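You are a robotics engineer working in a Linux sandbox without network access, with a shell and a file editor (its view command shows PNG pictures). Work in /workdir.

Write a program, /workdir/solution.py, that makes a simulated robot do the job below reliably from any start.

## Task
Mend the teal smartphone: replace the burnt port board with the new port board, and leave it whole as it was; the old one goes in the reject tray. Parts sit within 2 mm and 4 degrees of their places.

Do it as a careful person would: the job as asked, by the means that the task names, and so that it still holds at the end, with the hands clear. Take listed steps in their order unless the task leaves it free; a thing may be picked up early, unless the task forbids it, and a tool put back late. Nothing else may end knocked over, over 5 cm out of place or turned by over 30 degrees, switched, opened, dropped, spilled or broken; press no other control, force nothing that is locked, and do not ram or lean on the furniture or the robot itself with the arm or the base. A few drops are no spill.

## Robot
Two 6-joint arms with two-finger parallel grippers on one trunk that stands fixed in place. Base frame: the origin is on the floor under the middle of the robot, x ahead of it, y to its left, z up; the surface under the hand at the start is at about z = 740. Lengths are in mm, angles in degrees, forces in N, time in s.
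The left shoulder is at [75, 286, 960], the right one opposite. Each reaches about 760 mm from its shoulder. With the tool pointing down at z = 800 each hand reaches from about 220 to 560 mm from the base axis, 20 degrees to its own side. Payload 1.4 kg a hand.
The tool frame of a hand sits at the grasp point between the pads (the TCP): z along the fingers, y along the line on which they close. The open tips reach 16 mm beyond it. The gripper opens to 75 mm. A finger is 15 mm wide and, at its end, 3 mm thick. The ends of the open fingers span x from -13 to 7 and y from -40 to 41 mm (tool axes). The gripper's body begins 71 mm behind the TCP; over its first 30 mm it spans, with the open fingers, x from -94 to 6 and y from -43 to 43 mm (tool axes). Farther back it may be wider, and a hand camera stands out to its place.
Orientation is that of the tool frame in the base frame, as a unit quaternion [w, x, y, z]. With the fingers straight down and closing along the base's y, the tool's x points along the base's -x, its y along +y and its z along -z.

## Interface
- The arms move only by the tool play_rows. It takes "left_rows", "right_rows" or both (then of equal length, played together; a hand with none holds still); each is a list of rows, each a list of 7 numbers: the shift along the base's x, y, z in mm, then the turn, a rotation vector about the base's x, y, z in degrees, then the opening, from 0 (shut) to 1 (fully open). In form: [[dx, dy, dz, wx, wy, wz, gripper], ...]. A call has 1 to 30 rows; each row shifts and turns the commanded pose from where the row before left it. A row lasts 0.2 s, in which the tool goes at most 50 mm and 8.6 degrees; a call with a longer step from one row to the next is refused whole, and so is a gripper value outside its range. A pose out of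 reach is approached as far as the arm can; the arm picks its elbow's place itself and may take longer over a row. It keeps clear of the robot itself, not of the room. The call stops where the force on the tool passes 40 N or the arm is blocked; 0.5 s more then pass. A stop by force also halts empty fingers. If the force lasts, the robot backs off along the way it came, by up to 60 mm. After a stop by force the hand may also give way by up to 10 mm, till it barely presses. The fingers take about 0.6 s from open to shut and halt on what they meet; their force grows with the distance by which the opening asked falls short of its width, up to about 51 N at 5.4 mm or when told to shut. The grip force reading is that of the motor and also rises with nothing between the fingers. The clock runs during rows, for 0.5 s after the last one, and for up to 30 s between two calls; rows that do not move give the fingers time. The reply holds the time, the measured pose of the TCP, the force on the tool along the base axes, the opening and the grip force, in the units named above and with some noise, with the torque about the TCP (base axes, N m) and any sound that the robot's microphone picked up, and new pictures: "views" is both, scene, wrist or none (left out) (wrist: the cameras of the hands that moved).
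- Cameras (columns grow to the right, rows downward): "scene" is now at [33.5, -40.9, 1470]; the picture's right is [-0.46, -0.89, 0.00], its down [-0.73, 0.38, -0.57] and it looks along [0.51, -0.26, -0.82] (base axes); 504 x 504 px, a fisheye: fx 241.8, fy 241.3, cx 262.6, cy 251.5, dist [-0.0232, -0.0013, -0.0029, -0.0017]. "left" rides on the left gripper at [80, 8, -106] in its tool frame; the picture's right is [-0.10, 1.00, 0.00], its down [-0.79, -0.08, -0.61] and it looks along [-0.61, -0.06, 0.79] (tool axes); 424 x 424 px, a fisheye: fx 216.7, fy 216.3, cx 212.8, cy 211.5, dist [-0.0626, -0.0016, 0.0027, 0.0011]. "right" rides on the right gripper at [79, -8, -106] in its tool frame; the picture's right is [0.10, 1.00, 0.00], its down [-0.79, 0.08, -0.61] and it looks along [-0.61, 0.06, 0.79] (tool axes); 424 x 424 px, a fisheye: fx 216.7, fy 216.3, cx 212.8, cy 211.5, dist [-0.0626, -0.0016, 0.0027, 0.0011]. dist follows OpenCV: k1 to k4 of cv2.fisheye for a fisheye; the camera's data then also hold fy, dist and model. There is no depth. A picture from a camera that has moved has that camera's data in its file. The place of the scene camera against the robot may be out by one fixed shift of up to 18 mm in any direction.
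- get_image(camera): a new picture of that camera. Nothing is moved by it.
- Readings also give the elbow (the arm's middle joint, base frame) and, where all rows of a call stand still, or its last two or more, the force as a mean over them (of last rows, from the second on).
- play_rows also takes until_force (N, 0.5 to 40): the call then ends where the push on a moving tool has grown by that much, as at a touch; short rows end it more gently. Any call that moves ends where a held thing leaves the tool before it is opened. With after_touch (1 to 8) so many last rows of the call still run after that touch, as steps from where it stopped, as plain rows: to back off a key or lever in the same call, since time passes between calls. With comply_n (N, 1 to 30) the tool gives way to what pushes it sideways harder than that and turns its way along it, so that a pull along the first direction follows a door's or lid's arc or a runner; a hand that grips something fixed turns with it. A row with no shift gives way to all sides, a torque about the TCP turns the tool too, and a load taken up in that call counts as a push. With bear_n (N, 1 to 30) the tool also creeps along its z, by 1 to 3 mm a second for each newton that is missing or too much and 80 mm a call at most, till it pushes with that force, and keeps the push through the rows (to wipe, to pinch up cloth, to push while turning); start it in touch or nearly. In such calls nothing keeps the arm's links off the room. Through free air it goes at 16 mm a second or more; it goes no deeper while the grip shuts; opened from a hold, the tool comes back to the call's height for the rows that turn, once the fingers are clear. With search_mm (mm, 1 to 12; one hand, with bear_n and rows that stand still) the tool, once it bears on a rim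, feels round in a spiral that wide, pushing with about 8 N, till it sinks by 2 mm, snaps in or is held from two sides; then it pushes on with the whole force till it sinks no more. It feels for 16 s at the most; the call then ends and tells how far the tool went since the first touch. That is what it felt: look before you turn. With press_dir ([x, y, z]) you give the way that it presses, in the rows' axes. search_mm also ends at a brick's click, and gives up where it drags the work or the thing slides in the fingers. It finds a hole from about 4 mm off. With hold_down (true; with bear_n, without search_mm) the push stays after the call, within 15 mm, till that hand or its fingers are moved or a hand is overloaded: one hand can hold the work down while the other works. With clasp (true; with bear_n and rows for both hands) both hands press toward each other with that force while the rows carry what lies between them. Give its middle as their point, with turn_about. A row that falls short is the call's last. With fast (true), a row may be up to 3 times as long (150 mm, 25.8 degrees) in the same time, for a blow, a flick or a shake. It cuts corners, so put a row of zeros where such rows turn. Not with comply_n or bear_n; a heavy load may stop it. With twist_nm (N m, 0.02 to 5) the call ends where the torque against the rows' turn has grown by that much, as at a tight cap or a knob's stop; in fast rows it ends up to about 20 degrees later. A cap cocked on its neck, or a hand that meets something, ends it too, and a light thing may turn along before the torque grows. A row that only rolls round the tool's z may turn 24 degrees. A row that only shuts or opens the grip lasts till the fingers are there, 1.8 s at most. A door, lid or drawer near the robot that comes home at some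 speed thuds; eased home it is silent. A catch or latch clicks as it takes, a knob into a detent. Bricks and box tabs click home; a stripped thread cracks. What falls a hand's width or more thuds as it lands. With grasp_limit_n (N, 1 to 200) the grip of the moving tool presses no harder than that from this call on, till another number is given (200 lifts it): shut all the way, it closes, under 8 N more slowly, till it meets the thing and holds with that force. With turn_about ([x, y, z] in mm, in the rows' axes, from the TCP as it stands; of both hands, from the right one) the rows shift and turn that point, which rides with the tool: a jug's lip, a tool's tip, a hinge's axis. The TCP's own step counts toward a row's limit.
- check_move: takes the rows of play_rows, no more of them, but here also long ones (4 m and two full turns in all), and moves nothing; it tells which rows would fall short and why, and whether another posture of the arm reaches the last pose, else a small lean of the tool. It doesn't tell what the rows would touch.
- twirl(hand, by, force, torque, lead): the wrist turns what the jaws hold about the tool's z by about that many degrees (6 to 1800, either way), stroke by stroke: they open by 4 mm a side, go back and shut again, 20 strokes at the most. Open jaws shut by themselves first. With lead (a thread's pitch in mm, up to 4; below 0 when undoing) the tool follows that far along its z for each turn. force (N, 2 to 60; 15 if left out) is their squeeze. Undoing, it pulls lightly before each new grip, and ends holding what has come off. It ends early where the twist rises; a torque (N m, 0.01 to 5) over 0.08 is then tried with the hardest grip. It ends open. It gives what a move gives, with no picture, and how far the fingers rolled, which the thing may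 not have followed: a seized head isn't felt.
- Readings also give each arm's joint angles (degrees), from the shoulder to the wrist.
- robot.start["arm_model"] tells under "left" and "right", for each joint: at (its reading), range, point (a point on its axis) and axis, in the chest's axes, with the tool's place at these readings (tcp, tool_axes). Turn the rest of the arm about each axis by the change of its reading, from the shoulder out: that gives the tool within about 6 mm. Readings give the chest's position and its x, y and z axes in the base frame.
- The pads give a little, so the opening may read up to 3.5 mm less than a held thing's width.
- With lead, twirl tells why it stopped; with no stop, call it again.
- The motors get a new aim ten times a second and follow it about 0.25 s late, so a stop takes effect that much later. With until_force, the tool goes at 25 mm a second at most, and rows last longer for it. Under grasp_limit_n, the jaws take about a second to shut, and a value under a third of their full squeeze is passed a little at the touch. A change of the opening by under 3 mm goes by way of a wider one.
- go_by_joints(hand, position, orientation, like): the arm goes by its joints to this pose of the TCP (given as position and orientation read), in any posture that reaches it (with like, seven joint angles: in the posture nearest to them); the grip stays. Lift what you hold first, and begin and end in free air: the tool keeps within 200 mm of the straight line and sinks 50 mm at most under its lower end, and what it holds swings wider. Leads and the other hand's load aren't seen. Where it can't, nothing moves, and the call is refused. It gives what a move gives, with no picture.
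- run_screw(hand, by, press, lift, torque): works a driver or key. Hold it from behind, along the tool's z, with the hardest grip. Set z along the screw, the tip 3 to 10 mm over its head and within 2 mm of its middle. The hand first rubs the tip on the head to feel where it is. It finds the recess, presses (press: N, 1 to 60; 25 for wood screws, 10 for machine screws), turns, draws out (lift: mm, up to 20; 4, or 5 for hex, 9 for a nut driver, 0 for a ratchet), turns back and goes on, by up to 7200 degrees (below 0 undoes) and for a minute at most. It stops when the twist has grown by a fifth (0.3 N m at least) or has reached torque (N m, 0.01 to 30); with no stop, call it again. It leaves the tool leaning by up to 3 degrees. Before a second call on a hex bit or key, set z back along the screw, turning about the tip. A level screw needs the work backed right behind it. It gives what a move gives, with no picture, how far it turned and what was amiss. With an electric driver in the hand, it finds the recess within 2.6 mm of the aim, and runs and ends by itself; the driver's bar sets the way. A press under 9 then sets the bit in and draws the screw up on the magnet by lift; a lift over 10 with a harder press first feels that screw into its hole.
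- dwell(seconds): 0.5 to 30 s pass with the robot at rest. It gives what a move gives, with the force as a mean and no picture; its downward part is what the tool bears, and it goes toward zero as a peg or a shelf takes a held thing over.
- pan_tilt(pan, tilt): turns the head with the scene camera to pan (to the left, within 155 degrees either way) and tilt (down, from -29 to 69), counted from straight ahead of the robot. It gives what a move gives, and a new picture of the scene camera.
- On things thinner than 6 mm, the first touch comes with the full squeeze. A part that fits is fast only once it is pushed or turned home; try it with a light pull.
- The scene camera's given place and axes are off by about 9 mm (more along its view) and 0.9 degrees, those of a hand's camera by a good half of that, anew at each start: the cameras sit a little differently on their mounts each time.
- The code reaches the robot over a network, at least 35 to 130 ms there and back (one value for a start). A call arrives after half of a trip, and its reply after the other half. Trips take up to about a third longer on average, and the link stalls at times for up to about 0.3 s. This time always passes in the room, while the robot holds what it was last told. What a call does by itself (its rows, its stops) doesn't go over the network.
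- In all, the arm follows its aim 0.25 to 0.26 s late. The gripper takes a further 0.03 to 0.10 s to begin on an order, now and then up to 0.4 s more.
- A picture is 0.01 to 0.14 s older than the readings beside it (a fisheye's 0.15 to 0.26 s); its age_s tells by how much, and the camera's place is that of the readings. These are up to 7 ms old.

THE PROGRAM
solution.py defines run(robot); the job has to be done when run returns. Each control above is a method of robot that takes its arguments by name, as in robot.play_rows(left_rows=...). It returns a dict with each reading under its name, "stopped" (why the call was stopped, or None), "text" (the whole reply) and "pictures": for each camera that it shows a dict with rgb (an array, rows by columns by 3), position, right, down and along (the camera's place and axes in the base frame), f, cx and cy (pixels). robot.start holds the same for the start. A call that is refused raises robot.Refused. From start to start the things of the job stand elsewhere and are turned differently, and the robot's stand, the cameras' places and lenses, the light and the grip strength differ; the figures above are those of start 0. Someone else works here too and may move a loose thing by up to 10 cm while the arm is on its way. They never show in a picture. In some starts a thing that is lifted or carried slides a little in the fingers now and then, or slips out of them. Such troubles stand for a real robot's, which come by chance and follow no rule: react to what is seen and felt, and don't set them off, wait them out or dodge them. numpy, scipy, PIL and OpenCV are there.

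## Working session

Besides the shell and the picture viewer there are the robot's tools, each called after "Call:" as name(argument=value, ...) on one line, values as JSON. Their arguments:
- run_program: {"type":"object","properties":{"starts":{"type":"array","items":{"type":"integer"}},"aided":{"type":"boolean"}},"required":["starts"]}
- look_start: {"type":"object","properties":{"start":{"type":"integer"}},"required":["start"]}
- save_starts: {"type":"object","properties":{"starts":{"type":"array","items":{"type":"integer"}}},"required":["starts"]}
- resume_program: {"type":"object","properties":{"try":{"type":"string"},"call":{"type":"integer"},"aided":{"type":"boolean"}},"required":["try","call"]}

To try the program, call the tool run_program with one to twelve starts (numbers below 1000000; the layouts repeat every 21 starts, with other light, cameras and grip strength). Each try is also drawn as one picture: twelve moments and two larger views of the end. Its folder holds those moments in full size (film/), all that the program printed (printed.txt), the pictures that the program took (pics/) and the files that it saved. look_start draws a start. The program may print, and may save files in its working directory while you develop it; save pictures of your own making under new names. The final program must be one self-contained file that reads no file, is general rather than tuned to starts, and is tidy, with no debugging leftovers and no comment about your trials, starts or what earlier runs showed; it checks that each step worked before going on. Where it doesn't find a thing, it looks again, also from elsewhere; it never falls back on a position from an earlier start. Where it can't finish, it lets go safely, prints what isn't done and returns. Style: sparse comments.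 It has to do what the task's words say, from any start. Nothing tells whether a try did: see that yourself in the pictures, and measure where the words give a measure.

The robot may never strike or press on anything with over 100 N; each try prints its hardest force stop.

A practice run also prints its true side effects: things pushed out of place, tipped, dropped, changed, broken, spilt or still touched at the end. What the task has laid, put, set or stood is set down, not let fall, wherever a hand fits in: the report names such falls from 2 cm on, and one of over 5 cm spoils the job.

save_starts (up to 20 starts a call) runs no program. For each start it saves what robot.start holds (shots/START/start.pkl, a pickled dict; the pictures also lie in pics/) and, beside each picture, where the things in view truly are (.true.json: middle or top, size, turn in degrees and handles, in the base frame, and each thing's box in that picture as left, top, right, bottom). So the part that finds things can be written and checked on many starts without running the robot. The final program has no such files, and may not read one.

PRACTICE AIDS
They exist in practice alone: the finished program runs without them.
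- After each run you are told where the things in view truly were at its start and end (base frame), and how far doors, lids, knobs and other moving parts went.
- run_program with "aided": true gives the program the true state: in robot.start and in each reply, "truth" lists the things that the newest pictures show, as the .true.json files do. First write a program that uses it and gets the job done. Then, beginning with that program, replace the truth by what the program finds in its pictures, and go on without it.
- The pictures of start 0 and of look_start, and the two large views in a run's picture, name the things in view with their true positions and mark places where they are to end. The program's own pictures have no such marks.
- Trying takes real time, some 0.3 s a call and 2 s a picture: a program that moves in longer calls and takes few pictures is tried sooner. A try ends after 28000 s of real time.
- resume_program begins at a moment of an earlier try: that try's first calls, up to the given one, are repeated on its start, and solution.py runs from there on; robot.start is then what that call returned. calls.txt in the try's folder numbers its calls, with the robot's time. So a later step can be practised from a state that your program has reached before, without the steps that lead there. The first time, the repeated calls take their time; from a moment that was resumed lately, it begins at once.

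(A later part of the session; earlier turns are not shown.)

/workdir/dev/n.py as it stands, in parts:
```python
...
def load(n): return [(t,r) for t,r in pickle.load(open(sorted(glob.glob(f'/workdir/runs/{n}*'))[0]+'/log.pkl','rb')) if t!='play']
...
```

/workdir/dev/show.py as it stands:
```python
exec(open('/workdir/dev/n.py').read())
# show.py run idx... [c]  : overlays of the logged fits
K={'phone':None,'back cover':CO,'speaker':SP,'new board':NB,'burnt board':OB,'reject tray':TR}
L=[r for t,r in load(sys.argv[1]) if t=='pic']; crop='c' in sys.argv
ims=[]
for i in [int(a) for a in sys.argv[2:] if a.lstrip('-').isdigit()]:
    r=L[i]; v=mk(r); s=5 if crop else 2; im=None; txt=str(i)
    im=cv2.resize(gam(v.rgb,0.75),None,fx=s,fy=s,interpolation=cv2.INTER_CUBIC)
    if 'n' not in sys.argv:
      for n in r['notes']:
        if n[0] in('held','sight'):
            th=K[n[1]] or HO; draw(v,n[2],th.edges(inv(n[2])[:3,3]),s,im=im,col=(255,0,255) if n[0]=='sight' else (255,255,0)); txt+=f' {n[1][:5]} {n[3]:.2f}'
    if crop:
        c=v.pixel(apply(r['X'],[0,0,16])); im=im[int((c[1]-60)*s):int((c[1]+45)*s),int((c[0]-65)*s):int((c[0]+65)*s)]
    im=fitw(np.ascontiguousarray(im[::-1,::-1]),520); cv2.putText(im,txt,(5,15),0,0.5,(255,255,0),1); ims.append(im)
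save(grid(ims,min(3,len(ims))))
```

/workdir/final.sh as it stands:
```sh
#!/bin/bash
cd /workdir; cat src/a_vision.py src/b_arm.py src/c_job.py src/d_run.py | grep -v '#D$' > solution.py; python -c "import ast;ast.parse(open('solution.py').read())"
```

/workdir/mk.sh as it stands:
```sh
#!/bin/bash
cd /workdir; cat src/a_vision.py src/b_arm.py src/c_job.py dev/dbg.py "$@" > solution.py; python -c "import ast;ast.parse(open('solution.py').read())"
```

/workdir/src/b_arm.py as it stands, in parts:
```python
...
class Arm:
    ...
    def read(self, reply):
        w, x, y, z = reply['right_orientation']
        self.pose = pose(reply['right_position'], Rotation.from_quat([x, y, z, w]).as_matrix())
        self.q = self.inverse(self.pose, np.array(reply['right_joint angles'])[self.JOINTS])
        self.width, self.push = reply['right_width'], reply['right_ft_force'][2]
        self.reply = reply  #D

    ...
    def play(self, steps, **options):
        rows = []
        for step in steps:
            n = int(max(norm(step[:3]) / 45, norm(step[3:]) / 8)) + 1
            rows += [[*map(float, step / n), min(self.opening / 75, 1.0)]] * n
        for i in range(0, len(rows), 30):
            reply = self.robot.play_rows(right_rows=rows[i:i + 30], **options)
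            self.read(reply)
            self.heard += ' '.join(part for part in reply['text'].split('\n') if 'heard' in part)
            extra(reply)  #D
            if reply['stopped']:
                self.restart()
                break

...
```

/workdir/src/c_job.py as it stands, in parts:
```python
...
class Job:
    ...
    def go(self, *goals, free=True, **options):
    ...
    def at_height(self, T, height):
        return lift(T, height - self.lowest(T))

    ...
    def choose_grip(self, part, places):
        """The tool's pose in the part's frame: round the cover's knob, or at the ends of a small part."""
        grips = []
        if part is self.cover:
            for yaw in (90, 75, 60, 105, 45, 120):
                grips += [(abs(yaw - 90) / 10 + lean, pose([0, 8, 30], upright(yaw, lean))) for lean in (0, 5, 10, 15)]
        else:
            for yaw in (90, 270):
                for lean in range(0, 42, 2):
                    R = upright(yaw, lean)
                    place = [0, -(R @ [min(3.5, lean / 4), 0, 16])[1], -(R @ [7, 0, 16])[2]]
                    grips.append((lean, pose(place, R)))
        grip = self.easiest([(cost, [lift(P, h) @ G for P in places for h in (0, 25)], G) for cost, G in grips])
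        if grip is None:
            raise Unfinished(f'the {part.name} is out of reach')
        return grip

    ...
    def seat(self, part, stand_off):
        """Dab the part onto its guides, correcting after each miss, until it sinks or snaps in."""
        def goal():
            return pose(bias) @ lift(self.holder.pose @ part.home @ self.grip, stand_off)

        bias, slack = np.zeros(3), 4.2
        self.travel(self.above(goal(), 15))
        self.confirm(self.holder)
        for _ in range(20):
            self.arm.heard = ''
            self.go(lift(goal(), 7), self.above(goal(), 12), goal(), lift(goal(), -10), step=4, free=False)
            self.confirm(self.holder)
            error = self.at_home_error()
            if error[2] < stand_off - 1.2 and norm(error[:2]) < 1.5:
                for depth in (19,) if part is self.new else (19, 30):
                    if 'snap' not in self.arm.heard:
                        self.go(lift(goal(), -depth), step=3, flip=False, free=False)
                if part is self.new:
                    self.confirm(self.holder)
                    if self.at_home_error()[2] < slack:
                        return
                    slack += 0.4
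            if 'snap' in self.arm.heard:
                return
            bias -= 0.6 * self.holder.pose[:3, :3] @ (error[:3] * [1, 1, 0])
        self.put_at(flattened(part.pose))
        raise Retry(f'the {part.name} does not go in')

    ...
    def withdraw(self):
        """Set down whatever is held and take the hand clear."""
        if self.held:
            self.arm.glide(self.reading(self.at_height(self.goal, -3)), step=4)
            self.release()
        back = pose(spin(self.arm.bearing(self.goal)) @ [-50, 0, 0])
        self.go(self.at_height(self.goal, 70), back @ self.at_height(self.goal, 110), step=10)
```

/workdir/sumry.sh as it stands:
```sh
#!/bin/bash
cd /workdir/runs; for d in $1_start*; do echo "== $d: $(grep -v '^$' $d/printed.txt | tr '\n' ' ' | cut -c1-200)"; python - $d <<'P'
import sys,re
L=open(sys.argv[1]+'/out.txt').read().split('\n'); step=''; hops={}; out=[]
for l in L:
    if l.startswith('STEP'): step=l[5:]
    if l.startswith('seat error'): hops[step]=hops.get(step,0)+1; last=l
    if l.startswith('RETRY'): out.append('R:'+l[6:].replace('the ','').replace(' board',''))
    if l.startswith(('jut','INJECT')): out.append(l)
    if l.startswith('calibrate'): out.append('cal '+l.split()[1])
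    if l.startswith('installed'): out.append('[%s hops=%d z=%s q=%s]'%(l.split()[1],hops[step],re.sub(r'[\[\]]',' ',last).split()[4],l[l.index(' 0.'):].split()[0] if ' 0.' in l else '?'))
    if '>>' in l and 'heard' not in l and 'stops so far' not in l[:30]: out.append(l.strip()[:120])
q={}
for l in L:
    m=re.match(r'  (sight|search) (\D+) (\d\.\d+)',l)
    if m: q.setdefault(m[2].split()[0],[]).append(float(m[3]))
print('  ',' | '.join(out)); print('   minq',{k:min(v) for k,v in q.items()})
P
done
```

```bash
cd /workdir && ./sumry.sh 030 | grep -v minq | cut -c1-260; for d in runs/030_start*; do echo "$d $(sed -n '/STEP fit the new/,/STEP refit the sp/p' $d/out.txt | grep '^miss\|^eased\|^crept' | tr '\n' ' ')"; done; ./final.sh; cp solution.py dev/final_v2.py
```

```text
== 030_start37: The phone is mended. 
   cal 0.9 | jut 2.8 | [new hops=3 z=3.6 q=0.79] | [speaker hops=3 z=0.6 q=0.89] | [back hops=1 z=2. q=0.95]
== 030_start44: The phone is mended. 
   cal 0.93 | jut 2.2 | [new hops=2 z=1.6 q=0.68] | [speaker hops=1 z=-0.3 q=0.87] | [back hops=2 z=0.2 q=0.94]
== 030_start51: The phone is mended. 
   cal 0.9 | jut 1.1 | [new hops=5 z=3.2 q=0.81] | [speaker hops=1 z=0.1 q=0.88] | [back hops=1 z=1.2 q=0.91]
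== 030_start52: The phone is mended. 
   cal 0.91 | jut 3.4 | [new hops=7 z=4.4 q=0.85] | [speaker hops=1 z=0.3 q=0.92] | [back hops=1 z=1.2 q=0.91]
== 030_start53: The phone is mended. 
   cal 0.88 | R:something is in way of burnt | jut 0.1 | [new hops=2 z=0.8 q=0.76] | [speaker hops=2 z=0.3 q=0.86] | [back hops=1 z=1.5 q=0.97]
== 030_start54: The phone is mended. 
   cal 0.91 | jut -0.2 | [new hops=4 z=-0.2 q=0.81] | [speaker hops=1 z=0.1 q=0.87] | [back hops=2 z=0. q=0.9]
== 030_start55: The phone is mended. 
   cal 0.9 | jut 2.0 | [new hops=12 z=4.4 q=0.77] | [speaker hops=1 z=0.1 q=0.83] | [back hops=3 z=1. q=0.97]
== 030_start56: The phone is mended. 
   cal 0.93 | jut 3.2 | [new hops=6 z=3.6 q=0.78] | [speaker hops=1 z=-0.1 q=0.88] | [back hops=1 z=3.2 q=0.93]
== 030_start57: The phone is mended. 
   cal 0.93 | jut 2.8 | [new hops=5 z=0.7 q=0.83] | [speaker hops=1 z=0.4 q=0.88] | [back hops=1 z=-0.1 q=0.94]
== 030_start58: The phone is mended. 
   cal 0.91 | R:something is in way of burnt | jut 1.9 | [new hops=6 z=2.9 q=0.77] | [speaker hops=2 z=0.7 q=0.88] | [back hops=1 z=-0.5 q=0.96]
runs/030_start37 miss [ 0.5 -0.  -0.2] eased [ 0.5 -0.1 -1.6] crept [-0.  -0.4 -1.2] 
runs/030_start44 miss [-0.   0.1 -0.4] eased [ 0.3  0.1 -0.2] crept [-0.  -0.1 -0.7] 
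runs/030_start51 miss [0.9 0.1 0.1] eased [ 0.7 -0.4  0.4] crept [1.4 0.8 0.1] 
runs/030_start52 miss [-0.   0.3  0.5] eased [-0.1 -0.3 -1. ] crept [-0.5 -0.8 -1. ] 
runs/030_start53 miss [-0.2 -0.3  0.5] eased [0.4 0.2 0.5] crept [1.3 0.6 0.4] 
runs/030_start54 miss [-0.7 -0.8 -0.7] eased [0.6 1.2 0.9] crept [1.8 1.9 1.5] 
runs/030_start55 miss [ 0.3 -0.4 -0. ] eased [ 0.7 -0.7  0.1] crept [ 0.7 -0.7 -1. ] 
runs/030_start56 miss [ 0.3 -0.4  0.6] eased [ 0.3 -0.7  0.1] crept [ 0.1  0.2 -2.2] 
runs/030_start57 miss [-0.9 -0.1 -0.5] eased [-0.9 -0.2 -0.3] crept [-0.7  0.6 -0.4] 
runs/030_start58 miss [-0.8 -1.4 -0.6] eased [-0.6 -1.3 -0.1] crept [ 0.6  0.1 -0. ] 
```

```bash
cd /workdir && python - <<'P'
import glob,collections
C=collections.Counter(); n=0
for d in sorted(glob.glob('runs/0[23][0-9]_start*')):
    if d[5:8] not in('022','023','027','030'): continue
    n+=1
    for l in open(d+'/out.txt'):
        if l.startswith('STEP'): step=l[5:].strip()
        if '>>' in l: C[step,l.strip()[:90]]+=1
print(n)
for k,v in sorted(C.items()): print(v,k)
P
grep -B6 -A12 'RETRY something' runs/030_start58/out.txt | cut -c1-120;  grep -B6 -A12 'RETRY something' runs/030_start53/out.txt | cut -c1-120
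```

```text
42
1 ('refit the back cover', ">> None ['heard: pop, snap']")
39 ('refit the back cover', ">> None ['heard: snap']")
1 ('refit the back cover', ">> None ['right hand out of reach, approached as far as the arm can: row 1 (row 1: joint 4")
1 ('refit the back cover', ">> None ['right hand out of reach, approached as far as the arm can: row 5 (row 5: joint 4")
1 ('refit the back cover', '>> stopped in row 5 (right hand): the held thing left the tool; the commanded pose is now ')
40 ('refit the speaker', ">> None ['heard: snap']")
42 ('take off the back cover', ">> None ['heard: pop']")
42 ('take out the speaker', ">> None ['heard: pop']")
  sight reject tray 1.0 [ 1.2 -1.   3.8  0.4 -0.3  0.2] [539.2  43.4   3.8]
easiest 22.8 22.75
go [551.  39.  50.] [ 0.2  1.6 -2.5  0.2 -0.   0.2] -0.3 45.5 90.5
go [549.  43.  39.] [ 3.  -0.1  6.4  0.7 -0.4  0.3] 0.2 45.5 91.9
go [547.  45.  28.] [ 4.7  1.4 15.3  1.2 -1.1  0.4] 0.9 45.5 93.3
go [547.  45.  23.] [ 4.4  1.4 15.1  1.2 -1.1  0.4] 0.6 45.5 94.4
RETRY something is in the way of the burnt board
easiest 22.8 22.75
go [547.  45.  63.] [-1.2 -3.7 -8.  -0.2  0.7  0.3] -1.5 45.5 96.8
go [547.  45.  63.] [-0.  -1.8 -2.4 -0.   0.3  0.3] -1.3 45.5 97.8
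go [547.  45.  63.] [ 1.8  0.5  3.   0.3 -0.2  0.3] -2.1 45.5 99.0
look 16
  held burnt board 0.73 0.8 [-0.   0.1 -0.1 -0.1 -0.1  0.1]
  sight reject tray 1.0 [ 0.2 -0.2  1.7  0.3 -0.5  0. ] [539.4  43.2   5.5]
easiest 22.8 22.75
go [551.  39.  52.] [-0.5  4.2  3.   0.4 -0.2  0.2] 0.6 45.5 100.7
go [549.  42.  41.] [-0.1  0.3  2.4  0.3 -0.3  0.3] 0.9 45.5 102.1
go [548.  44.  30.] [ 0.5 -0.5  2.1  0.4 -0.4  0.4] 1.3 45.5 103.5
go [548.  44.  65.] [-1.9 -2.1 -7.1 -0.3  0.3  0.5] -2.1 56.2 106.8
  sight reject tray 0.97 [-0.6 -3.2  6.3 -1.7 -1.1 -0.5] [490.9 148.9   5.1]
easiest 32.5 30.75
go [502. 147.  54.] [ 0.5 -3.  -3.4 -0.4  0.4 -0.3] -1.0 45.5 90.3
go [499. 150.  43.] [ 3.7 -0.3 11.1  0.4 -0.4 -0.1] 0.8 45.5 91.8
go [497. 151.  32.] [ 4.1  0.8 15.6  1.  -0.9  0.1] 1.9 45.5 93.2
go [497. 151.  27.] [ 4.   2.6 18.2  1.2 -1.   0.2] 1.5 45.5 94.3
RETRY something is in the way of the burnt board
easiest 32.5 30.75
go [497. 151.  66.] [ 0.1 -1.6 -6.7 -0.3  0.2  0.2] -2.7 45.5 96.7
go [497. 151.  66.] [-0.7 -1.4 -3.3 -0.5  0.5  0.3] -2.3 45.5 97.7
go [497. 151.  66.] [-0.4 -0.1  2.  -0.1  0.1  0.3] -1.6 45.5 98.9
look 16
  held burnt board 0.67 0.76 [ 0.   0.4 -0.5 -0.   0.  -0. ]
  sight reject tray 0.98 [-0.   0.6  0.6 -1.6 -0.7  0.1] [490.8 149.4   5.7]
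easiest 32.7 30.75
go [502. 147.  55.] [-1.5  3.4  3.   0.4 -0.2  0. ] 1.6 45.5 100.7
go [499. 150.  44.] [ 0.9 -0.4  4.7  0.4 -0.2 -0.1] 1.7 45.5 102.0
go [497. 152.  33.] [ 1.   0.2  2.5  0.6 -0.4  0.2] 1.9 45.5 103.4
go [497. 152.  68.] [ 1.  -1.7 -5.4 -0.3  0.1  0.2] -2.5 56.4 106.7
```

```bash
cd /workdir && f=$(grep -l 'pop, snap' runs/0[23]*/out.txt); echo $f; for x in $f; do grep -B10 -A12 'pop, snap' $x | cut -c1-140; done; grep -A3 -B3 'out of reach' runs/027_start43/out.txt | cut -c1-260
```

```text
runs/027_start43/out.txt
KEEP back cover held 217.1
go [ 513. -115.   70.] [3.8 0.1 3.1 0.  0.1 0.3] 0.3 33.7 219.7
look 41
  held back cover 0.81 0.86 [-0.9  0.1 -0.4 -0.8  0.2 -0.1]
  sight phone 0.97 [-9.2 -7.1 -3.9 -1.7  2.3  0.2] [ 502.5 -126.1   -3.9]
go [ 506. -116.   45.] [-1.1 -2.3 20.6 -0.3 -0.7  0.1] 7.8 33.7 223.3
look 42
  held back cover 0.81 0.83 [ 0.6  1.   0.7  0.5 -0.2  0.6]
  sight phone 0.97 [ 7.1  6.1  8.5  0.7 -1.4  0.2] [ 512.7 -117.8    8.5]
seat error [-7.  -6.9  8.1 -0.5  0.6  0.5]
   >> None ['heard: pop, snap']
go [ 515. -107.   44.] [-0.2 -2.   6.6 -0.5 -0.7 -0.1] 0.8 33.7 227.5
look 43
  held back cover 0.89 0.88 [-0.2 -0.3 -0.8  0.2  0.   0.2]
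  sight phone 0.96 [ 4.3  1.7  0.8  0.1 -0.4 -0.1] [ 515.7 -116.8    0.8]
seat error [-0.1  0.   0.  -0.4 -0.2  0.2]
go [ 515. -107.   82.] [-0.1 -1.  -4.5 -0.7  0.   0. ] -0.4 61.4 231.2
look 44
  sight phone 0.99 [ 3.2  0.4  0.1 -0.4  0.3 -0. ] [ 518.5 -116.5    0.1]
installed back cover 0.9 [-0.1  0.2 -0.4 -0.2 -0.1  0.2]
KEEP refit the back cover 231.2
KEEP end 231.2
   >> None ['right hand out of reach, approached as far as the arm can: row 1 (row 1: joint 4 at its end (1 is at the shoulder); short by 5.
installed back cover 0.9 [-0.1  0.2 -0.4 -0.2 -0.1  0.2]
KEEP refit the back cover 231.2
KEEP end 231.2
   >> None ['right hand out of reach, approached as far as the arm can: row 1 (row 1: joint 4 at its end (1 is at the shoulder); short by 5.0 mm and 0.0 degrees)']
go [ 469. -127.  126.] [ 43.3  17.3 -50.8  -0.7   0.2   0. ] 0.0 61.4 232.2
```

```bash
cd /workdir && python dev/show.py 027_start43 40 41 42 43 44 && python - <<'P'
exec(open('/workdir/dev/n.py').read())
L=[r for t,r in load('027_start43') if t=='pic']
for i in range(36,45): print(i,L[i]['rep']['clock'],L[i]['rep']['right_position'],L[i]['rep']['right_joint angles'],L[i]['rep']['right_ft_force'])
P
sed -n '/STEP refit the back/,/KEEP back cover held/p' runs/027_start43/out.txt | cut -c1-120
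```

```text
36 189.9 [511.4, -59.6, 788.5] [25.2, 62.8, 0.0, 52.0, 58.9, 68.0, -64.9] [0.6, -0.5, 6.0]
37 193.7 [507.9, -61.3, 788.9] [25.2, 62.4, 0.0, 52.8, 59.1, 68.0, -64.8] [0.2, 0.3, 6.4]
38 201.7 [508.0, -58.3, 804.2] [25.4, 61.3, 0.0, 51.4, 61.0, 67.8, -64.3] [3.4, 0.8, -0.6]
39 205.1 [519.4, -326.8, 813.6] [1.7, 49.8, 0.0, 71.4, 62.6, 89.4, -106.0] [1.6, 0.3, -1.6]
40 208.0 [518.2, -318.3, 789.6] [2.8, 51.9, 0.0, 73.3, 58.8, 89.3, -104.7] [0.0, -0.7, 1.6]
41 219.7 [517.2, -115.3, 820.5] [26.9, 67.9, 0.0, 35.7, 80.8, 89.4, -80.5] [7.3, 3.5, 0.3]
42 223.3 [504.9, -118.3, 808.8] [27.3, 65.6, 0.0, 43.2, 77.3, 89.8, -80.1] [-1.8, -0.8, 7.8]
43 227.5 [515.2, -109.1, 802.3] [27.9, 70.3, 0.0, 35.3, 79.4, 90.4, -79.1] [2.3, -0.2, 0.8]
44 231.2 [515.3, -108.1, 829.9] [28.0, 72.0, 0.0, 25.6, 87.4, 90.3, -79.1] [5.1, 1.9, -0.4]
STEP refit the back cover
easiest 12.7 1.5
go [ 519. -325.   64.] [ 0.  -2.2  1.2 -0.1 -0.3  0.1] -1.6 62.2 205.1
look 39
  sight back cover 0.86 [-1.9 -3.   3.4 -1.2  1.1 -0.4] [ 518.2 -321.6   -2.1]
go [ 518. -322.   53.] [-0.2  0.3  0.9 -0.2 -0.1  0.3] 1.6 62.2 206.6
go [ 518. -319.   42.] [ 0.5  0.2 -0.1 -0.1 -0.2  0.3] 1.6 62.2 208.0
look 40
  sight back cover 0.87 [ 0.5  3.8  0.2 -1.2  1.4  0.4] [ 518.7 -317.8   -1.9]
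go [ 518. -312.   34.] [-1.2  1.4 -2.9 -0.3  0.   0.1] 1.4 62.2 209.6
go [ 518. -310.   28.] [-0.2  0.3  1.5 -0.2 -0.3  0.2] 1.3 62.2 210.8
miss [-0.2  0.3  1.5]
crept [-0.6  0.2  0.6]
go [ 518. -310.   44.] [-1.4  0.5 -1.4 -0.3  0.2  0.1] -2.0 33.7 215.2
go [ 518. -310.   70.] [-0.7  0.1 -2.6 -0.2  0.3  0.1] -2.3 33.7 217.1
KEEP back cover held 217.1
```

View /workdir/tmp/a.png

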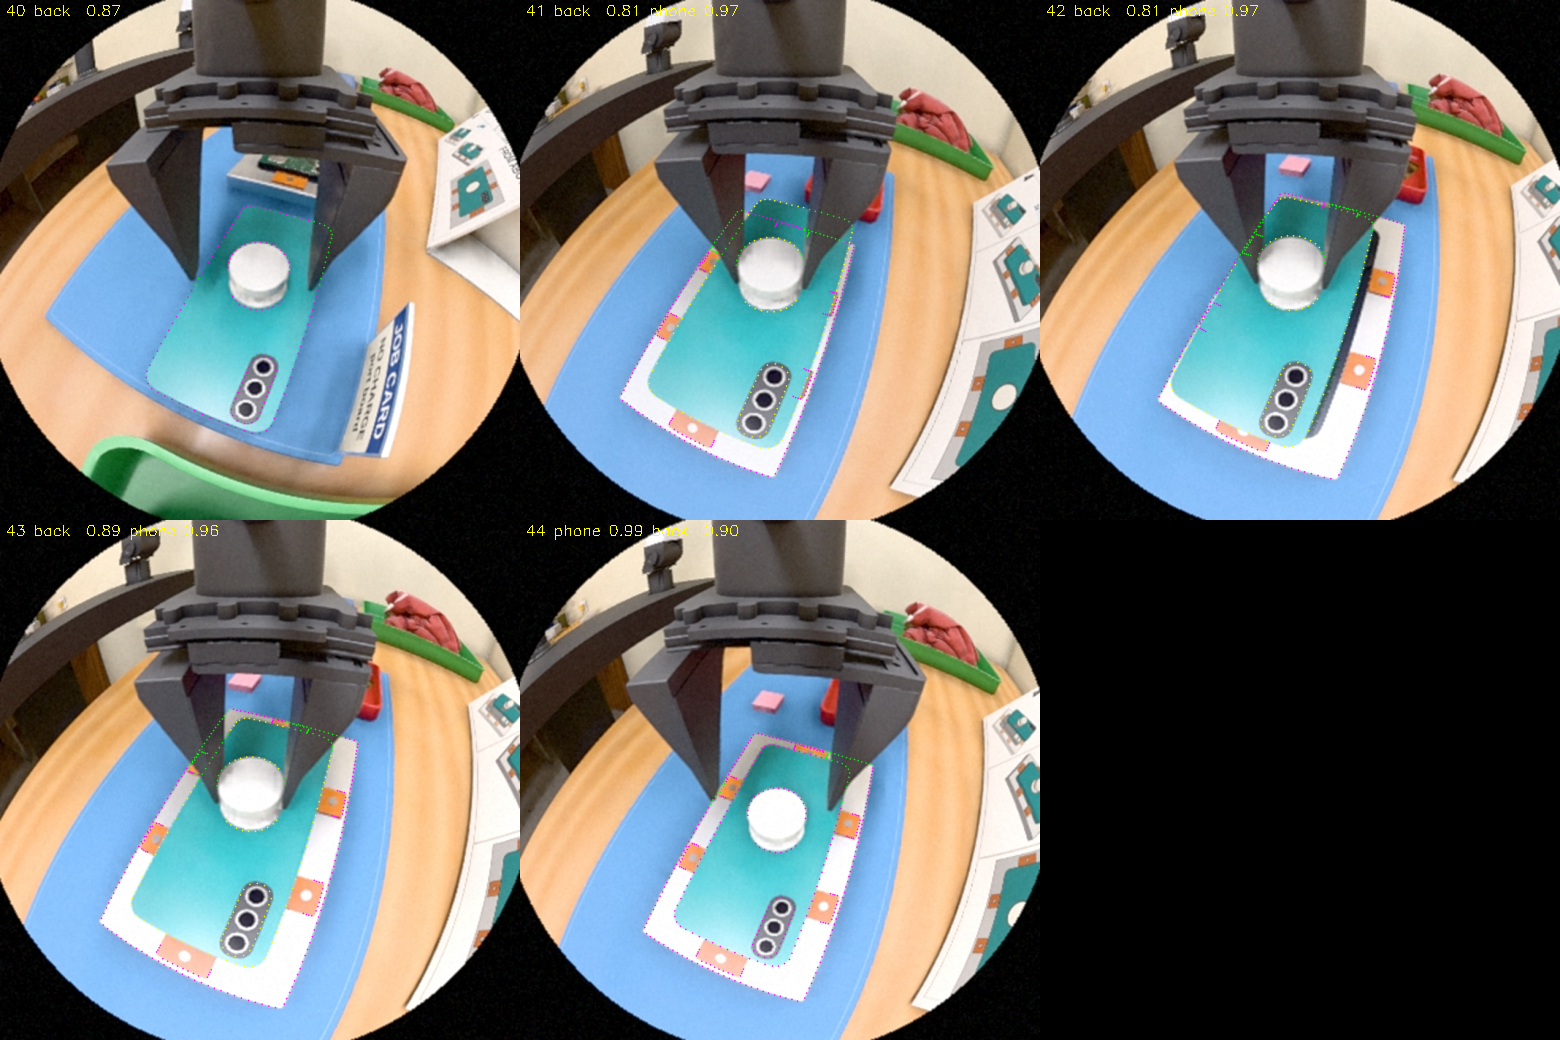

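```bash
cd /workdir && python - <<'P'
def sub(path, a, b):
    s=open(path).read(); assert s.count(a)==1, (path, a, s.count(a)); open(path,'w').write(s.replace(a,b))
A,B,C='src/a_vision.py','src/b_arm.py','src/c_job.py'
sub(B,"            if reply['stopped']:\n","            if reply['stopped'] or 'out of reach' in reply['text']:\n")
sub(C,"        grips = []\n        if part is self.cover:","        grips, heights = [], (0, 40 if part is self.cover else 25)\n        if part is self.cover:")
sub(C,"for h in (0, 25)]","for h in heights]")
sub(C,"                    if 'snap' not in self.arm.heard:\n","                    if 'snap' not in self.arm.heard or 'pop' in self.arm.heard:\n")
sub(C,'''        self.go(self.at_height(self.goal, 70), back @ self.at_height(self.goal, 110), step=10)
''','''        self.go(self.at_height(self.goal, 66), step=10)
        self.go(back @ self.at_height(self.goal, 110))
''')
sub(C,"@ [-50, 0, 0])","@ [-70, 0, 0])")
P
./mk.sh src/d_run.py && echo ok
```

```text
ok
```

Call:
run_program(starts=[43,59,60,61,63,64,65,66,67,68,69,70])

```text
start 43: the program ran to its end; ended at 213 s after 149 calls; force stops 0; side effects: none; picture: runs/031_start43/film.png
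truly, at the start (base frame, mm): new port board middle [435.0, 50.0, 759.0], turned -90.0 degrees; back cover middle [505.0, -115.0, 782.0], turned -90.0 degrees; scrap top [540.0, 90.0, 752.0], turned -90.0 degrees; blue job board middle [485.0, -115.0, 772.0], turned -90.0 degrees; phone holder middle [505.0, -115.0, 761.0], turned -90.0 degrees; reject tray middle [540.0, 90.0, 759.0], turned -90.0 degrees; folded blue t-shirt middle [401.0, 399.0, 769.0], turned -179.0 degrees; folded blue t-shirt middle [405.0, 393.0, 749.0], turned 179.0 degrees
truly, at the end (base frame, mm): new port board middle [505.0, -51.0, 769.0], turned -89.0 degrees; back cover middle [505.0, -115.0, 782.0], turned -90.0 degrees; burnt port board middle [553.0, 99.0, 754.0], turned -26.0 degrees; scrap top [540.0, 90.0, 752.0], turned -90.0 degrees; phone holder middle [505.0, -115.0, 761.0], turned -90.0 degrees; blue job board middle [485.0, -115.0, 772.0], turned -90.0 degrees; reject tray middle [540.0, 90.0, 759.0], turned -90.0 degrees; folded blue t-shirt middle [401.0, 399.0, 769.0], turned -179.0 degrees; folded blue t-shirt middle [405.0, 393.0, 749.0], turned 179.0 degrees; phone repair leaflet middle [797.0, -31.0, 873.0], turned -105.0 degrees
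The phone is mended.

start 59: the program ran to its end; ended at 191 s after 134 calls; force stops 0; side effects: none; picture: runs/031_start59/film.png
truly, at the start (base frame, mm): new port board middle [385.0, -50.0, 759.0], turned -90.0 degrees; back cover middle [455.0, -215.0, 782.0], turned -90.0 degrees; scrap top [490.0, -10.0, 752.0], turned -90.0 degrees; phone holder middle [455.0, -215.0, 761.0], turned -90.0 degrees; blue job board middle [435.0, -215.0, 772.0], turned -90.0 degrees; folded blue t-shirt middle [351.0, 299.0, 769.0], turned -179.0 degrees; reject tray middle [490.0, -10.0, 759.0], turned -90.0 degrees; folded blue t-shirt middle [355.0, 293.0, 749.0], turned 179.0 degrees; phone repair leaflet middle [722.0, -162.0, 873.0], turned -89.0 degrees
truly, at the end (base frame, mm): back cover middle [455.0, -215.0, 782.0], turned -90.0 degrees; burnt port board middle [497.0, -12.0, 754.0], turned -35.0 degrees; scrap top [490.0, -10.0, 752.0], turned -90.0 degrees; phone holder middle [455.0, -215.0, 761.0], turned -90.0 degrees; blue job board middle [435.0, -215.0, 772.0], turned -90.0 degrees; folded blue t-shirt middle [351.0, 299.0, 769.0], turned -179.0 degrees; folded blue t-shirt middle [355.0, 293.0, 749.0], turned 179.0 degrees; reject tray middle [490.0, -10.0, 759.0], turned -90.0 degrees; phone repair leaflet middle [722.0, -162.0, 873.0], turned -89.0 degrees; red t-shirt middle [650.0, 349.0, 788.0], its own corners (two of the hem, then the upper outer ends) [[764.0, 300.0, 746.0], [644.0, 306.0, 746.0], [666.0, 257.0, 746.0], [747.0, 387.0, 777.0]], the middle of its top edge [702.0, 364.0, 824.0], 12% lying open
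The phone is mended.

start 60: the program ran to its end; ended at 207 s after 140 calls; force stops 0; side effects: none; picture: runs/031_start60/film.png
truly, at the start (base frame, mm): new port board middle [435.0, 50.0, 759.0], turned -90.0 degrees; back cover middle [505.0, -115.0, 782.0], turned -90.0 degrees; scrap top [540.0, 90.0, 752.0], turned -90.0 degrees; reject tray middle [540.0, 90.0, 759.0], turned -90.0 degrees; blue job board middle [485.0, -115.0, 772.0], turned -90.0 degrees; phone holder middle [505.0, -115.0, 761.0], turned -90.0 degrees; folded blue t-shirt middle [401.0, 399.0, 769.0], turned -179.0 degrees; folded blue t-shirt middle [405.0, 393.0, 749.0], turned 179.0 degrees
truly, at the end (base frame, mm): new port board middle [505.0, -51.0, 769.0], turned -90.0 degrees; back cover middle [505.0, -115.0, 782.0], turned -90.0 degrees; burnt port board middle [559.0, 99.0, 754.0], turned -32.0 degrees; scrap top [540.0, 90.0, 752.0], turned -90.0 degrees; phone holder middle [505.0, -115.0, 761.0], turned -90.0 degrees; blue job board middle [485.0, -115.0, 772.0], turned -90.0 degrees; reject tray middle [540.0, 90.0, 759.0], turned -90.0 degrees; folded blue t-shirt middle [401.0, 399.0, 769.0], turned -179.0 degrees; folded blue t-shirt middle [405.0, 393.0, 749.0], turned 179.0 degrees; phone repair leaflet middle [782.0, -35.0, 873.0], turned -107.0 degrees; blue t-shirt middle [612.0, -545.0, 796.0], its own corners (two of the hem, then the upper outer ends) [[549.0, -605.0, 745.0], [597.0, -598.0, 745.0], [731.0, -550.0, 745.0], [612.0, -640.0, 745.0]], the middle of its top edge [679.0, -540.0, 815.0], 11% lying open
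The phone is mended.

start 61: the program ran to its end; ended at 190 s after 137 calls; force stops 0; side effects: none; picture: runs/031_start61/film.png
truly, at the start (base frame, mm): new port board middle [335.0, 0.0, 759.0], turned -90.0 degrees; back cover middle [405.0, -165.0, 782.0], turned -90.0 degrees; scrap top [440.0, 40.0, 752.0], turned -90.0 degrees; reject tray middle [440.0, 40.0, 759.0], turned -90.0 degrees; phone holder middle [405.0, -165.0, 761.0], turned -90.0 degrees; blue job board middle [385.0, -165.0, 772.0], turned -90.0 degrees; folded blue t-shirt middle [301.0, 349.0, 769.0], turned -179.0 degrees; folded blue t-shirt middle [305.0, 343.0, 749.0], turned 179.0 degrees
truly, at the end (base frame, mm): new port board middle [405.0, -102.0, 769.0], turned -90.0 degrees; back cover middle [405.0, -165.0, 782.0], turned -90.0 degrees; burnt port board middle [446.0, 38.0, 754.0], turned -31.0 degrees; scrap top [442.0, 43.0, 752.0], turned -90.0 degrees; phone holder middle [405.0, -165.0, 761.0], turned -90.0 degrees; blue job board middle [385.0, -165.0, 772.0], turned -90.0 degrees; folded blue t-shirt middle [301.0, 349.0, 769.0], turned -179.0 degrees; folded blue t-shirt middle [305.0, 343.0, 749.0], turned 179.0 degrees; reject tray middle [442.0, 43.0, 759.0], turned -90.0 degrees; phone repair leaflet middle [705.0, -130.0, 873.0], turned -82.0 degrees; red t-shirt middle [600.0, 399.0, 788.0], its own corners (two of the hem, then the upper outer ends) [[714.0, 350.0, 746.0], [594.0, 356.0, 746.0], [616.0, 307.0, 746.0], [697.0, 437.0, 777.0]], the middle of its top edge [652.0, 414.0, 824.0], 12% lying open; wash tub middle [602.0, 408.0, 762.0], turned 90.0 degrees; blue t-shirt middle [512.0, -595.0, 796.0], its own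 corners (two of the hem, then the upper outer ends) [[449.0, -655.0, 745.0], [497.0, -648.0, 745.0], [631.0, -600.0, 745.0], [512.0, -690.0, 745.0]], the middle of its top edge [579.0, -590.0, 815.0], 11% lying open
The phone is mended.

start 63: the program ran to its end; ended at 205 s after 149 calls; force stops 0; side effects: none; picture: runs/031_start63/film.png
truly, at the start (base frame, mm): new port board middle [435.0, 0.0, 759.0], turned -90.0 degrees; back cover middle [505.0, -165.0, 782.0], turned -90.0 degrees; scrap top [523.0, 48.0, 752.0], turned -80.0 degrees; phone holder middle [505.0, -165.0, 761.0], turned -90.0 degrees; blue job board middle [485.0, -165.0, 772.0], turned -90.0 degrees; reject tray middle [523.0, 48.0, 759.0], turned -80.0 degrees; folded blue t-shirt middle [401.0, 349.0, 769.0], turned -179.0 degrees; folded blue t-shirt middle [405.0, 343.0, 749.0], turned 179.0 degrees
truly, at the end (base frame, mm): new port board middle [505.0, -101.0, 769.0], turned -90.0 degrees; back cover middle [505.0, -165.0, 782.0], turned -90.0 degrees; burnt port board middle [537.0, 56.0, 754.0], turned -35.0 degrees; scrap top [523.0, 48.0, 752.0], turned -81.0 degrees; phone holder middle [505.0, -165.0, 761.0], turned -90.0 degrees; blue job board middle [485.0, -165.0, 772.0], turned -90.0 degrees; folded blue t-shirt middle [401.0, 349.0, 769.0], turned -179.0 degrees; reject tray middle [523.0, 48.0, 759.0], turned -81.0 degrees; folded blue t-shirt middle [405.0, 343.0, 749.0], turned 179.0 degrees; phone repair leaflet middle [775.0, -87.0, 873.0], turned -88.0 degrees
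The phone is mended.

start 64: the program ran to its end; ended at 233 s after 164 calls; force stops 0; side effects: none; picture: runs/031_start64/film.png
truly, at the start (base frame, mm): new port board middle [435.0, 50.0, 759.0], turned -90.0 degrees; back cover middle [505.0, -115.0, 782.0], turned -90.0 degrees; scrap top [540.0, 90.0, 752.0], turned -90.0 degrees; reject tray middle [540.0, 90.0, 759.0], turned -90.0 degrees; blue job board middle [485.0, -115.0, 772.0], turned -90.0 degrees; phone holder middle [505.0, -115.0, 761.0], turned -90.0 degrees; folded blue t-shirt middle [401.0, 399.0, 769.0], turned -179.0 degrees; folded blue t-shirt middle [405.0, 393.0, 749.0], turned 179.0 degrees
truly, at the end (base frame, mm): new port board middle [505.0, -51.0, 769.0], turned -90.0 degrees; back cover middle [505.0, -115.0, 782.0], turned -90.0 degrees; burnt port board middle [554.0, 99.0, 754.0], turned -24.0 degrees; scrap top [540.0, 90.0, 752.0], turned -90.0 degrees; phone holder middle [505.0, -115.0, 761.0], turned -90.0 degrees; blue job board middle [485.0, -115.0, 772.0], turned -90.0 degrees; folded blue t-shirt middle [401.0, 399.0, 769.0], turned -179.0 degrees; reject tray middle [540.0, 90.0, 759.0], turned -90.0 degrees; folded blue t-shirt middle [405.0, 393.0, 749.0], turned 179.0 degrees; phone repair leaflet middle [797.0, -31.0, 873.0], turned -105.0 degrees; blue t-shirt middle [612.0, -545.0, 796.0], its own corners (two of the hem, then the upper outer ends) [[549.0, -605.0, 745.0], [597.0, -598.0, 745.0], [731.0, -550.0, 745.0], [612.0, -640.0, 745.0]], the middle of its top edge [679.0, -540.0, 815.0], 11% lying open
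The phone is mended.

start 65: the program ran to its end; ended at 211 s after 148 calls; force stops 0; side effects: none; picture: runs/031_start65/film.png
truly, at the start (base frame, mm): new port board middle [385.0, 100.0, 759.0], turned -90.0 degrees; back cover middle [455.0, -65.0, 782.0], turned -90.0 degrees; scrap top [490.0, 140.0, 752.0], turned -90.0 degrees; phone holder middle [455.0, -65.0, 761.0], turned -90.0 degrees; blue job board middle [435.0, -65.0, 772.0], turned -90.0 degrees; reject tray middle [490.0, 140.0, 759.0], turned -90.0 degrees; phone repair leaflet middle [710.0, -15.0, 873.0], turned -82.0 degrees; folded blue t-shirt middle [351.0, 449.0, 769.0], turned -179.0 degrees
truly, at the end (base frame, mm): new port board middle [455.0, -1.0, 769.0], turned -90.0 degrees; back cover middle [455.0, -65.0, 782.0], turned -90.0 degrees; burnt port board middle [507.0, 154.0, 754.0], turned -25.0 degrees; scrap top [489.0, 139.0, 752.0], turned -90.0 degrees; phone holder middle [455.0, -65.0, 761.0], turned -90.0 degrees; blue job board middle [435.0, -65.0, 772.0], turned -90.0 degrees; folded blue t-shirt middle [351.0, 449.0, 769.0], turned -179.0 degrees; reject tray middle [489.0, 139.0, 759.0], turned -90.0 degrees; folded blue t-shirt middle [355.0, 443.0, 749.0], turned 179.0 degrees; phone repair leaflet middle [710.0, -15.0, 873.0], turned -82.0 degrees; blue t-shirt middle [562.0, -495.0, 796.0], its own corners (two of the hem, then the upper outer ends) [[499.0, -555.0, 745.0], [547.0, -548.0, 745.0], [681.0, -500.0, 745.0], [562.0, -590.0, 745.0]], the middle of its top edge [629.0, -490.0, 815.0], 11% lying open
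The phone is mended.

start 66: the program ran to its end; ended at 210 s after 142 calls; force stops 0; side effects: none; picture: runs/031_start66/film.png
truly, at the start (base frame, mm): new port board middle [385.0, 50.0, 759.0], turned -90.0 degrees; back cover middle [455.0, -115.0, 782.0], turned -90.0 degrees; scrap top [490.0, 90.0, 752.0], turned -90.0 degrees; phone holder middle [455.0, -115.0, 761.0], turned -90.0 degrees; blue job board middle [435.0, -115.0, 772.0], turned -90.0 degrees; reject tray middle [490.0, 90.0, 759.0], turned -90.0 degrees; folded blue t-shirt middle [351.0, 399.0, 769.0], turned -179.0 degrees; folded blue t-shirt middle [355.0, 393.0, 749.0], turned 179.0 degrees; phone repair leaflet middle [718.0, -31.0, 873.0], turned -78.0 degrees
truly, at the end (base frame, mm): new port board middle [455.0, -51.0, 769.0], turned -90.0 degrees; back cover middle [455.0, -115.0, 782.0], turned -90.0 degrees; burnt port board middle [504.0, 98.0, 754.0], turned -35.0 degrees; scrap top [489.0, 90.0, 752.0], turned -90.0 degrees; phone holder middle [455.0, -115.0, 761.0], turned -90.0 degrees; blue job board middle [435.0, -115.0, 772.0], turned -90.0 degrees; folded blue t-shirt middle [351.0, 399.0, 769.0], turned -179.0 degrees; reject tray middle [489.0, 90.0, 759.0], turned -90.0 degrees; folded blue t-shirt middle [355.0, 393.0, 749.0], turned 179.0 degrees; phone repair leaflet middle [718.0, -31.0, 873.0], turned -78.0 degrees; blue t-shirt middle [562.0, -545.0, 796.0], its own corners (two of the hem, then the upper outer ends) [[499.0, -604.0, 745.0], [547.0, -598.0, 745.0], [681.0, -549.0, 745.0], [563.0, -639.0, 745.0]], the middle of its top edge [629.0, -540.0, 815.0], 11% lying open
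The phone is mended.

start 67: the program ran to its end; ended at 221 s after 150 calls; force stops 0; side effects: none; picture: runs/031_start67/film.png
truly, at the start (base frame, mm): new port board middle [385.0, 100.0, 759.0], turned -90.0 degrees; back cover middle [455.0, -65.0, 782.0], turned -90.0 degrees; scrap top [490.0, 140.0, 752.0], turned -90.0 degrees; reject tray middle [490.0, 140.0, 759.0], turned -90.0 degrees; phone holder middle [455.0, -65.0, 761.0], turned -90.0 degrees; blue job board middle [435.0, -65.0, 772.0], turned -90.0 degrees; folded blue t-shirt middle [351.0, 449.0, 769.0], turned -179.0 degrees; folded blue t-shirt middle [355.0, 443.0, 749.0], turned 179.0 degrees
truly, at the end (base frame, mm): new port board middle [455.0, -1.0, 769.0], turned -91.0 degrees; back cover middle [455.0, -65.0, 782.0], turned -90.0 degrees; burnt port board middle [505.0, 153.0, 754.0], turned -33.0 degrees; scrap top [490.0, 140.0, 752.0], turned -90.0 degrees; phone holder middle [455.0, -65.0, 761.0], turned -90.0 degrees; blue job board middle [435.0, -65.0, 772.0], turned -90.0 degrees; reject tray middle [490.0, 140.0, 759.0], turned -90.0 degrees; folded blue t-shirt middle [351.0, 449.0, 769.0], turned -179.0 degrees; folded blue t-shirt middle [355.0, 443.0, 749.0], turned 179.0 degrees; phone repair leaflet middle [723.0, 59.0, 873.0], turned -105.0 degrees; blue t-shirt middle [562.0, -495.0, 796.0], its own corners (two of the hem, then the upper outer ends) [[499.0, -555.0, 745.0], [547.0, -548.0, 745.0], [681.0, -500.0, 745.0], [562.0, -590.0, 745.0]], the middle of its top edge [629.0, -490.0, 815.0], 11% lying open
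The phone is mended.

start 68: the program ran to its end; ended at 313 s after 210 calls; force stops 0; side effects: none; picture: runs/031_start68/film.png
truly, at the start (base frame, mm): new port board middle [335.0, 50.0, 759.0], turned -90.0 degrees; back cover middle [405.0, -115.0, 782.0], turned -90.0 degrees; scrap top [440.0, 90.0, 752.0], turned -90.0 degrees; phone holder middle [405.0, -115.0, 761.0], turned -90.0 degrees; blue job board middle [385.0, -115.0, 772.0], turned -90.0 degrees; reject tray middle [440.0, 90.0, 759.0], turned -90.0 degrees; folded blue t-shirt middle [301.0, 399.0, 769.0], turned -179.0 degrees; folded blue t-shirt middle [305.0, 393.0, 749.0], turned 179.0 degrees; phone repair leaflet middle [691.0, -18.0, 873.0], turned -90.0 degrees
truly, at the end (base frame, mm): new port board middle [405.0, -51.0, 769.0], turned -90.0 degrees; back cover middle [405.0, -115.0, 782.0], turned -90.0 degrees; burnt port board middle [450.0, 93.0, 754.0], turned -35.0 degrees; scrap top [440.0, 90.0, 752.0], turned -90.0 degrees; phone holder middle [405.0, -115.0, 761.0], turned -90.0 degrees; blue job board middle [385.0, -115.0, 772.0], turned -90.0 degrees; folded blue t-shirt middle [301.0, 399.0, 769.0], turned -179.0 degrees; folded blue t-shirt middle [305.0, 393.0, 749.0], turned 179.0 degrees; reject tray middle [440.0, 90.0, 759.0], turned -90.0 degrees; phone repair leaflet middle [691.0, -18.0, 873.0], turned -90.0 degrees; red t-shirt middle [600.0, 449.0, 788.0], its own corners (two of the hem, then the upper outer ends) [[714.0, 400.0, 746.0], [594.0, 406.0, 746.0], [616.0, 357.0, 746.0], [697.0, 487.0, 777.0]], the middle of its top edge [652.0, 464.0, 824.0], 12% lying open; wash tub middle [602.0, 458.0, 762.0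], turned 90.0 degrees; blue t-shirt middle [512.0, -545.0, 796.0], its own corners (two of the hem, then the upper outer ends) [[449.0, -605.0, 745.0], [497.0, -598.0, 745.0], [631.0, -550.0, 745.0], [512.0, -640.0, 745.0]], the middle of its top edge [579.0, -540.0, 815.0], 11% lying open
The phone is mended.

start 69: the program ran to its end; ended at 225 s after 154 calls; force stops 0; side effects: none; picture: runs/031_start69/film.png
truly, at the start (base frame, mm): new port board middle [435.0, 50.0, 759.0], turned -90.0 degrees; back cover middle [505.0, -115.0, 782.0], turned -90.0 degrees; scrap top [540.0, 90.0, 752.0], turned -90.0 degrees; phone holder middle [505.0, -115.0, 761.0], turned -90.0 degrees; blue job board middle [485.0, -115.0, 772.0], turned -90.0 degrees; reject tray middle [540.0, 90.0, 759.0], turned -90.0 degrees; phone repair leaflet middle [724.0, -41.0, 873.0], turned -89.0 degrees; folded blue t-shirt middle [401.0, 399.0, 769.0], turned -179.0 degrees; folded blue t-shirt middle [405.0, 393.0, 749.0], turned 179.0 degrees
truly, at the end (base frame, mm): new port board middle [505.0, -51.0, 769.0], turned -91.0 degrees; back cover middle [505.0, -115.0, 782.0], turned -90.0 degrees; burnt port board middle [555.0, 96.0, 754.0], turned -37.0 degrees; scrap top [540.0, 90.0, 752.0], turned -90.0 degrees; phone holder middle [505.0, -115.0, 761.0], turned -90.0 degrees; blue job board middle [485.0, -115.0, 772.0], turned -90.0 degrees; reject tray middle [540.0, 90.0, 759.0], turned -90.0 degrees; folded blue t-shirt middle [401.0, 399.0, 769.0], turned -179.0 degrees; phone repair leaflet middle [724.0, -41.0, 873.0], turned -89.0 degrees; folded blue t-shirt middle [405.0, 393.0, 749.0], turned 179.0 degrees; blue t-shirt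 middle [612.0, -545.0, 796.0], its own corners (two of the hem, then the upper outer ends) [[549.0, -605.0, 745.0], [597.0, -598.0, 745.0], [731.0, -550.0, 745.0], [612.0, -640.0, 745.0]], the middle of its top edge [679.0, -540.0, 815.0], 11% lying open
The phone is mended.

start 70: the program ran to its end; ended at 213 s after 150 calls; force stops 0; side effects: none; picture: runs/031_start70/film.png
truly, at the start (base frame, mm): new port board middle [385.0, 0.0, 759.0], turned -90.0 degrees; back cover middle [455.0, -165.0, 782.0], turned -90.0 degrees; scrap top [476.0, 20.0, 752.0], turned -104.0 degrees; phone holder middle [455.0, -165.0, 761.0], turned -90.0 degrees; blue job board middle [435.0, -165.0, 772.0], turned -90.0 degrees; reject tray middle [476.0, 20.0, 759.0], turned -104.0 degrees; folded blue t-shirt middle [351.0, 349.0, 769.0], turned -179.0 degrees; folded blue t-shirt middle [355.0, 343.0, 749.0], turned 179.0 degrees; blue t-shirt middle [562.0, -595.0, 796.0], its own corners (two of the hem, then the upper outer ends) [[499.0, -655.0, 745.0], [547.0, -648.0, 745.0], [681.0, -600.0, 745.0], [562.0, -690.0, 745.0]], the middle of its top edge [629.0, -590.0, 815.0], 11% lying open; phone repair leaflet middle [710.0, -45.0, 873.0], turned -102.0 degrees
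truly, at the end (base frame, mm): new port board middle [455.0, -101.0, 769.0], turned -90.0 degrees; back cover middle [455.0, -165.0, 782.0], turned -90.0 degrees; burnt port board middle [488.0, 21.0, 754.0], turned -35.0 degrees; scrap top [476.0, 20.0, 752.0], turned -104.0 degrees; phone holder middle [455.0, -165.0, 761.0], turned -90.0 degrees; blue job board middle [435.0, -165.0, 772.0], turned -90.0 degrees; folded blue t-shirt middle [351.0, 349.0, 769.0], turned -179.0 degrees; reject tray middle [476.0, 20.0, 759.0], turned -104.0 degrees; folded blue t-shirt middle [355.0, 343.0, 749.0], turned 179.0 degrees; phone repair leaflet middle [710.0, -45.0, 873.0], turned -102.0 degrees; red t-shirt middle [650.0, 399.0, 788.0], its own corners (two of the hem, then the upper outer ends) [[764.0, 350.0, 746.0], [644.0, 356.0, 746.0], [666.0, 307.0, 746.0], [747.0, 437.0, 777.0]], the middle of its top edge [702.0, 414.0, 824.0], 12% lying open
The phone is mended.
```

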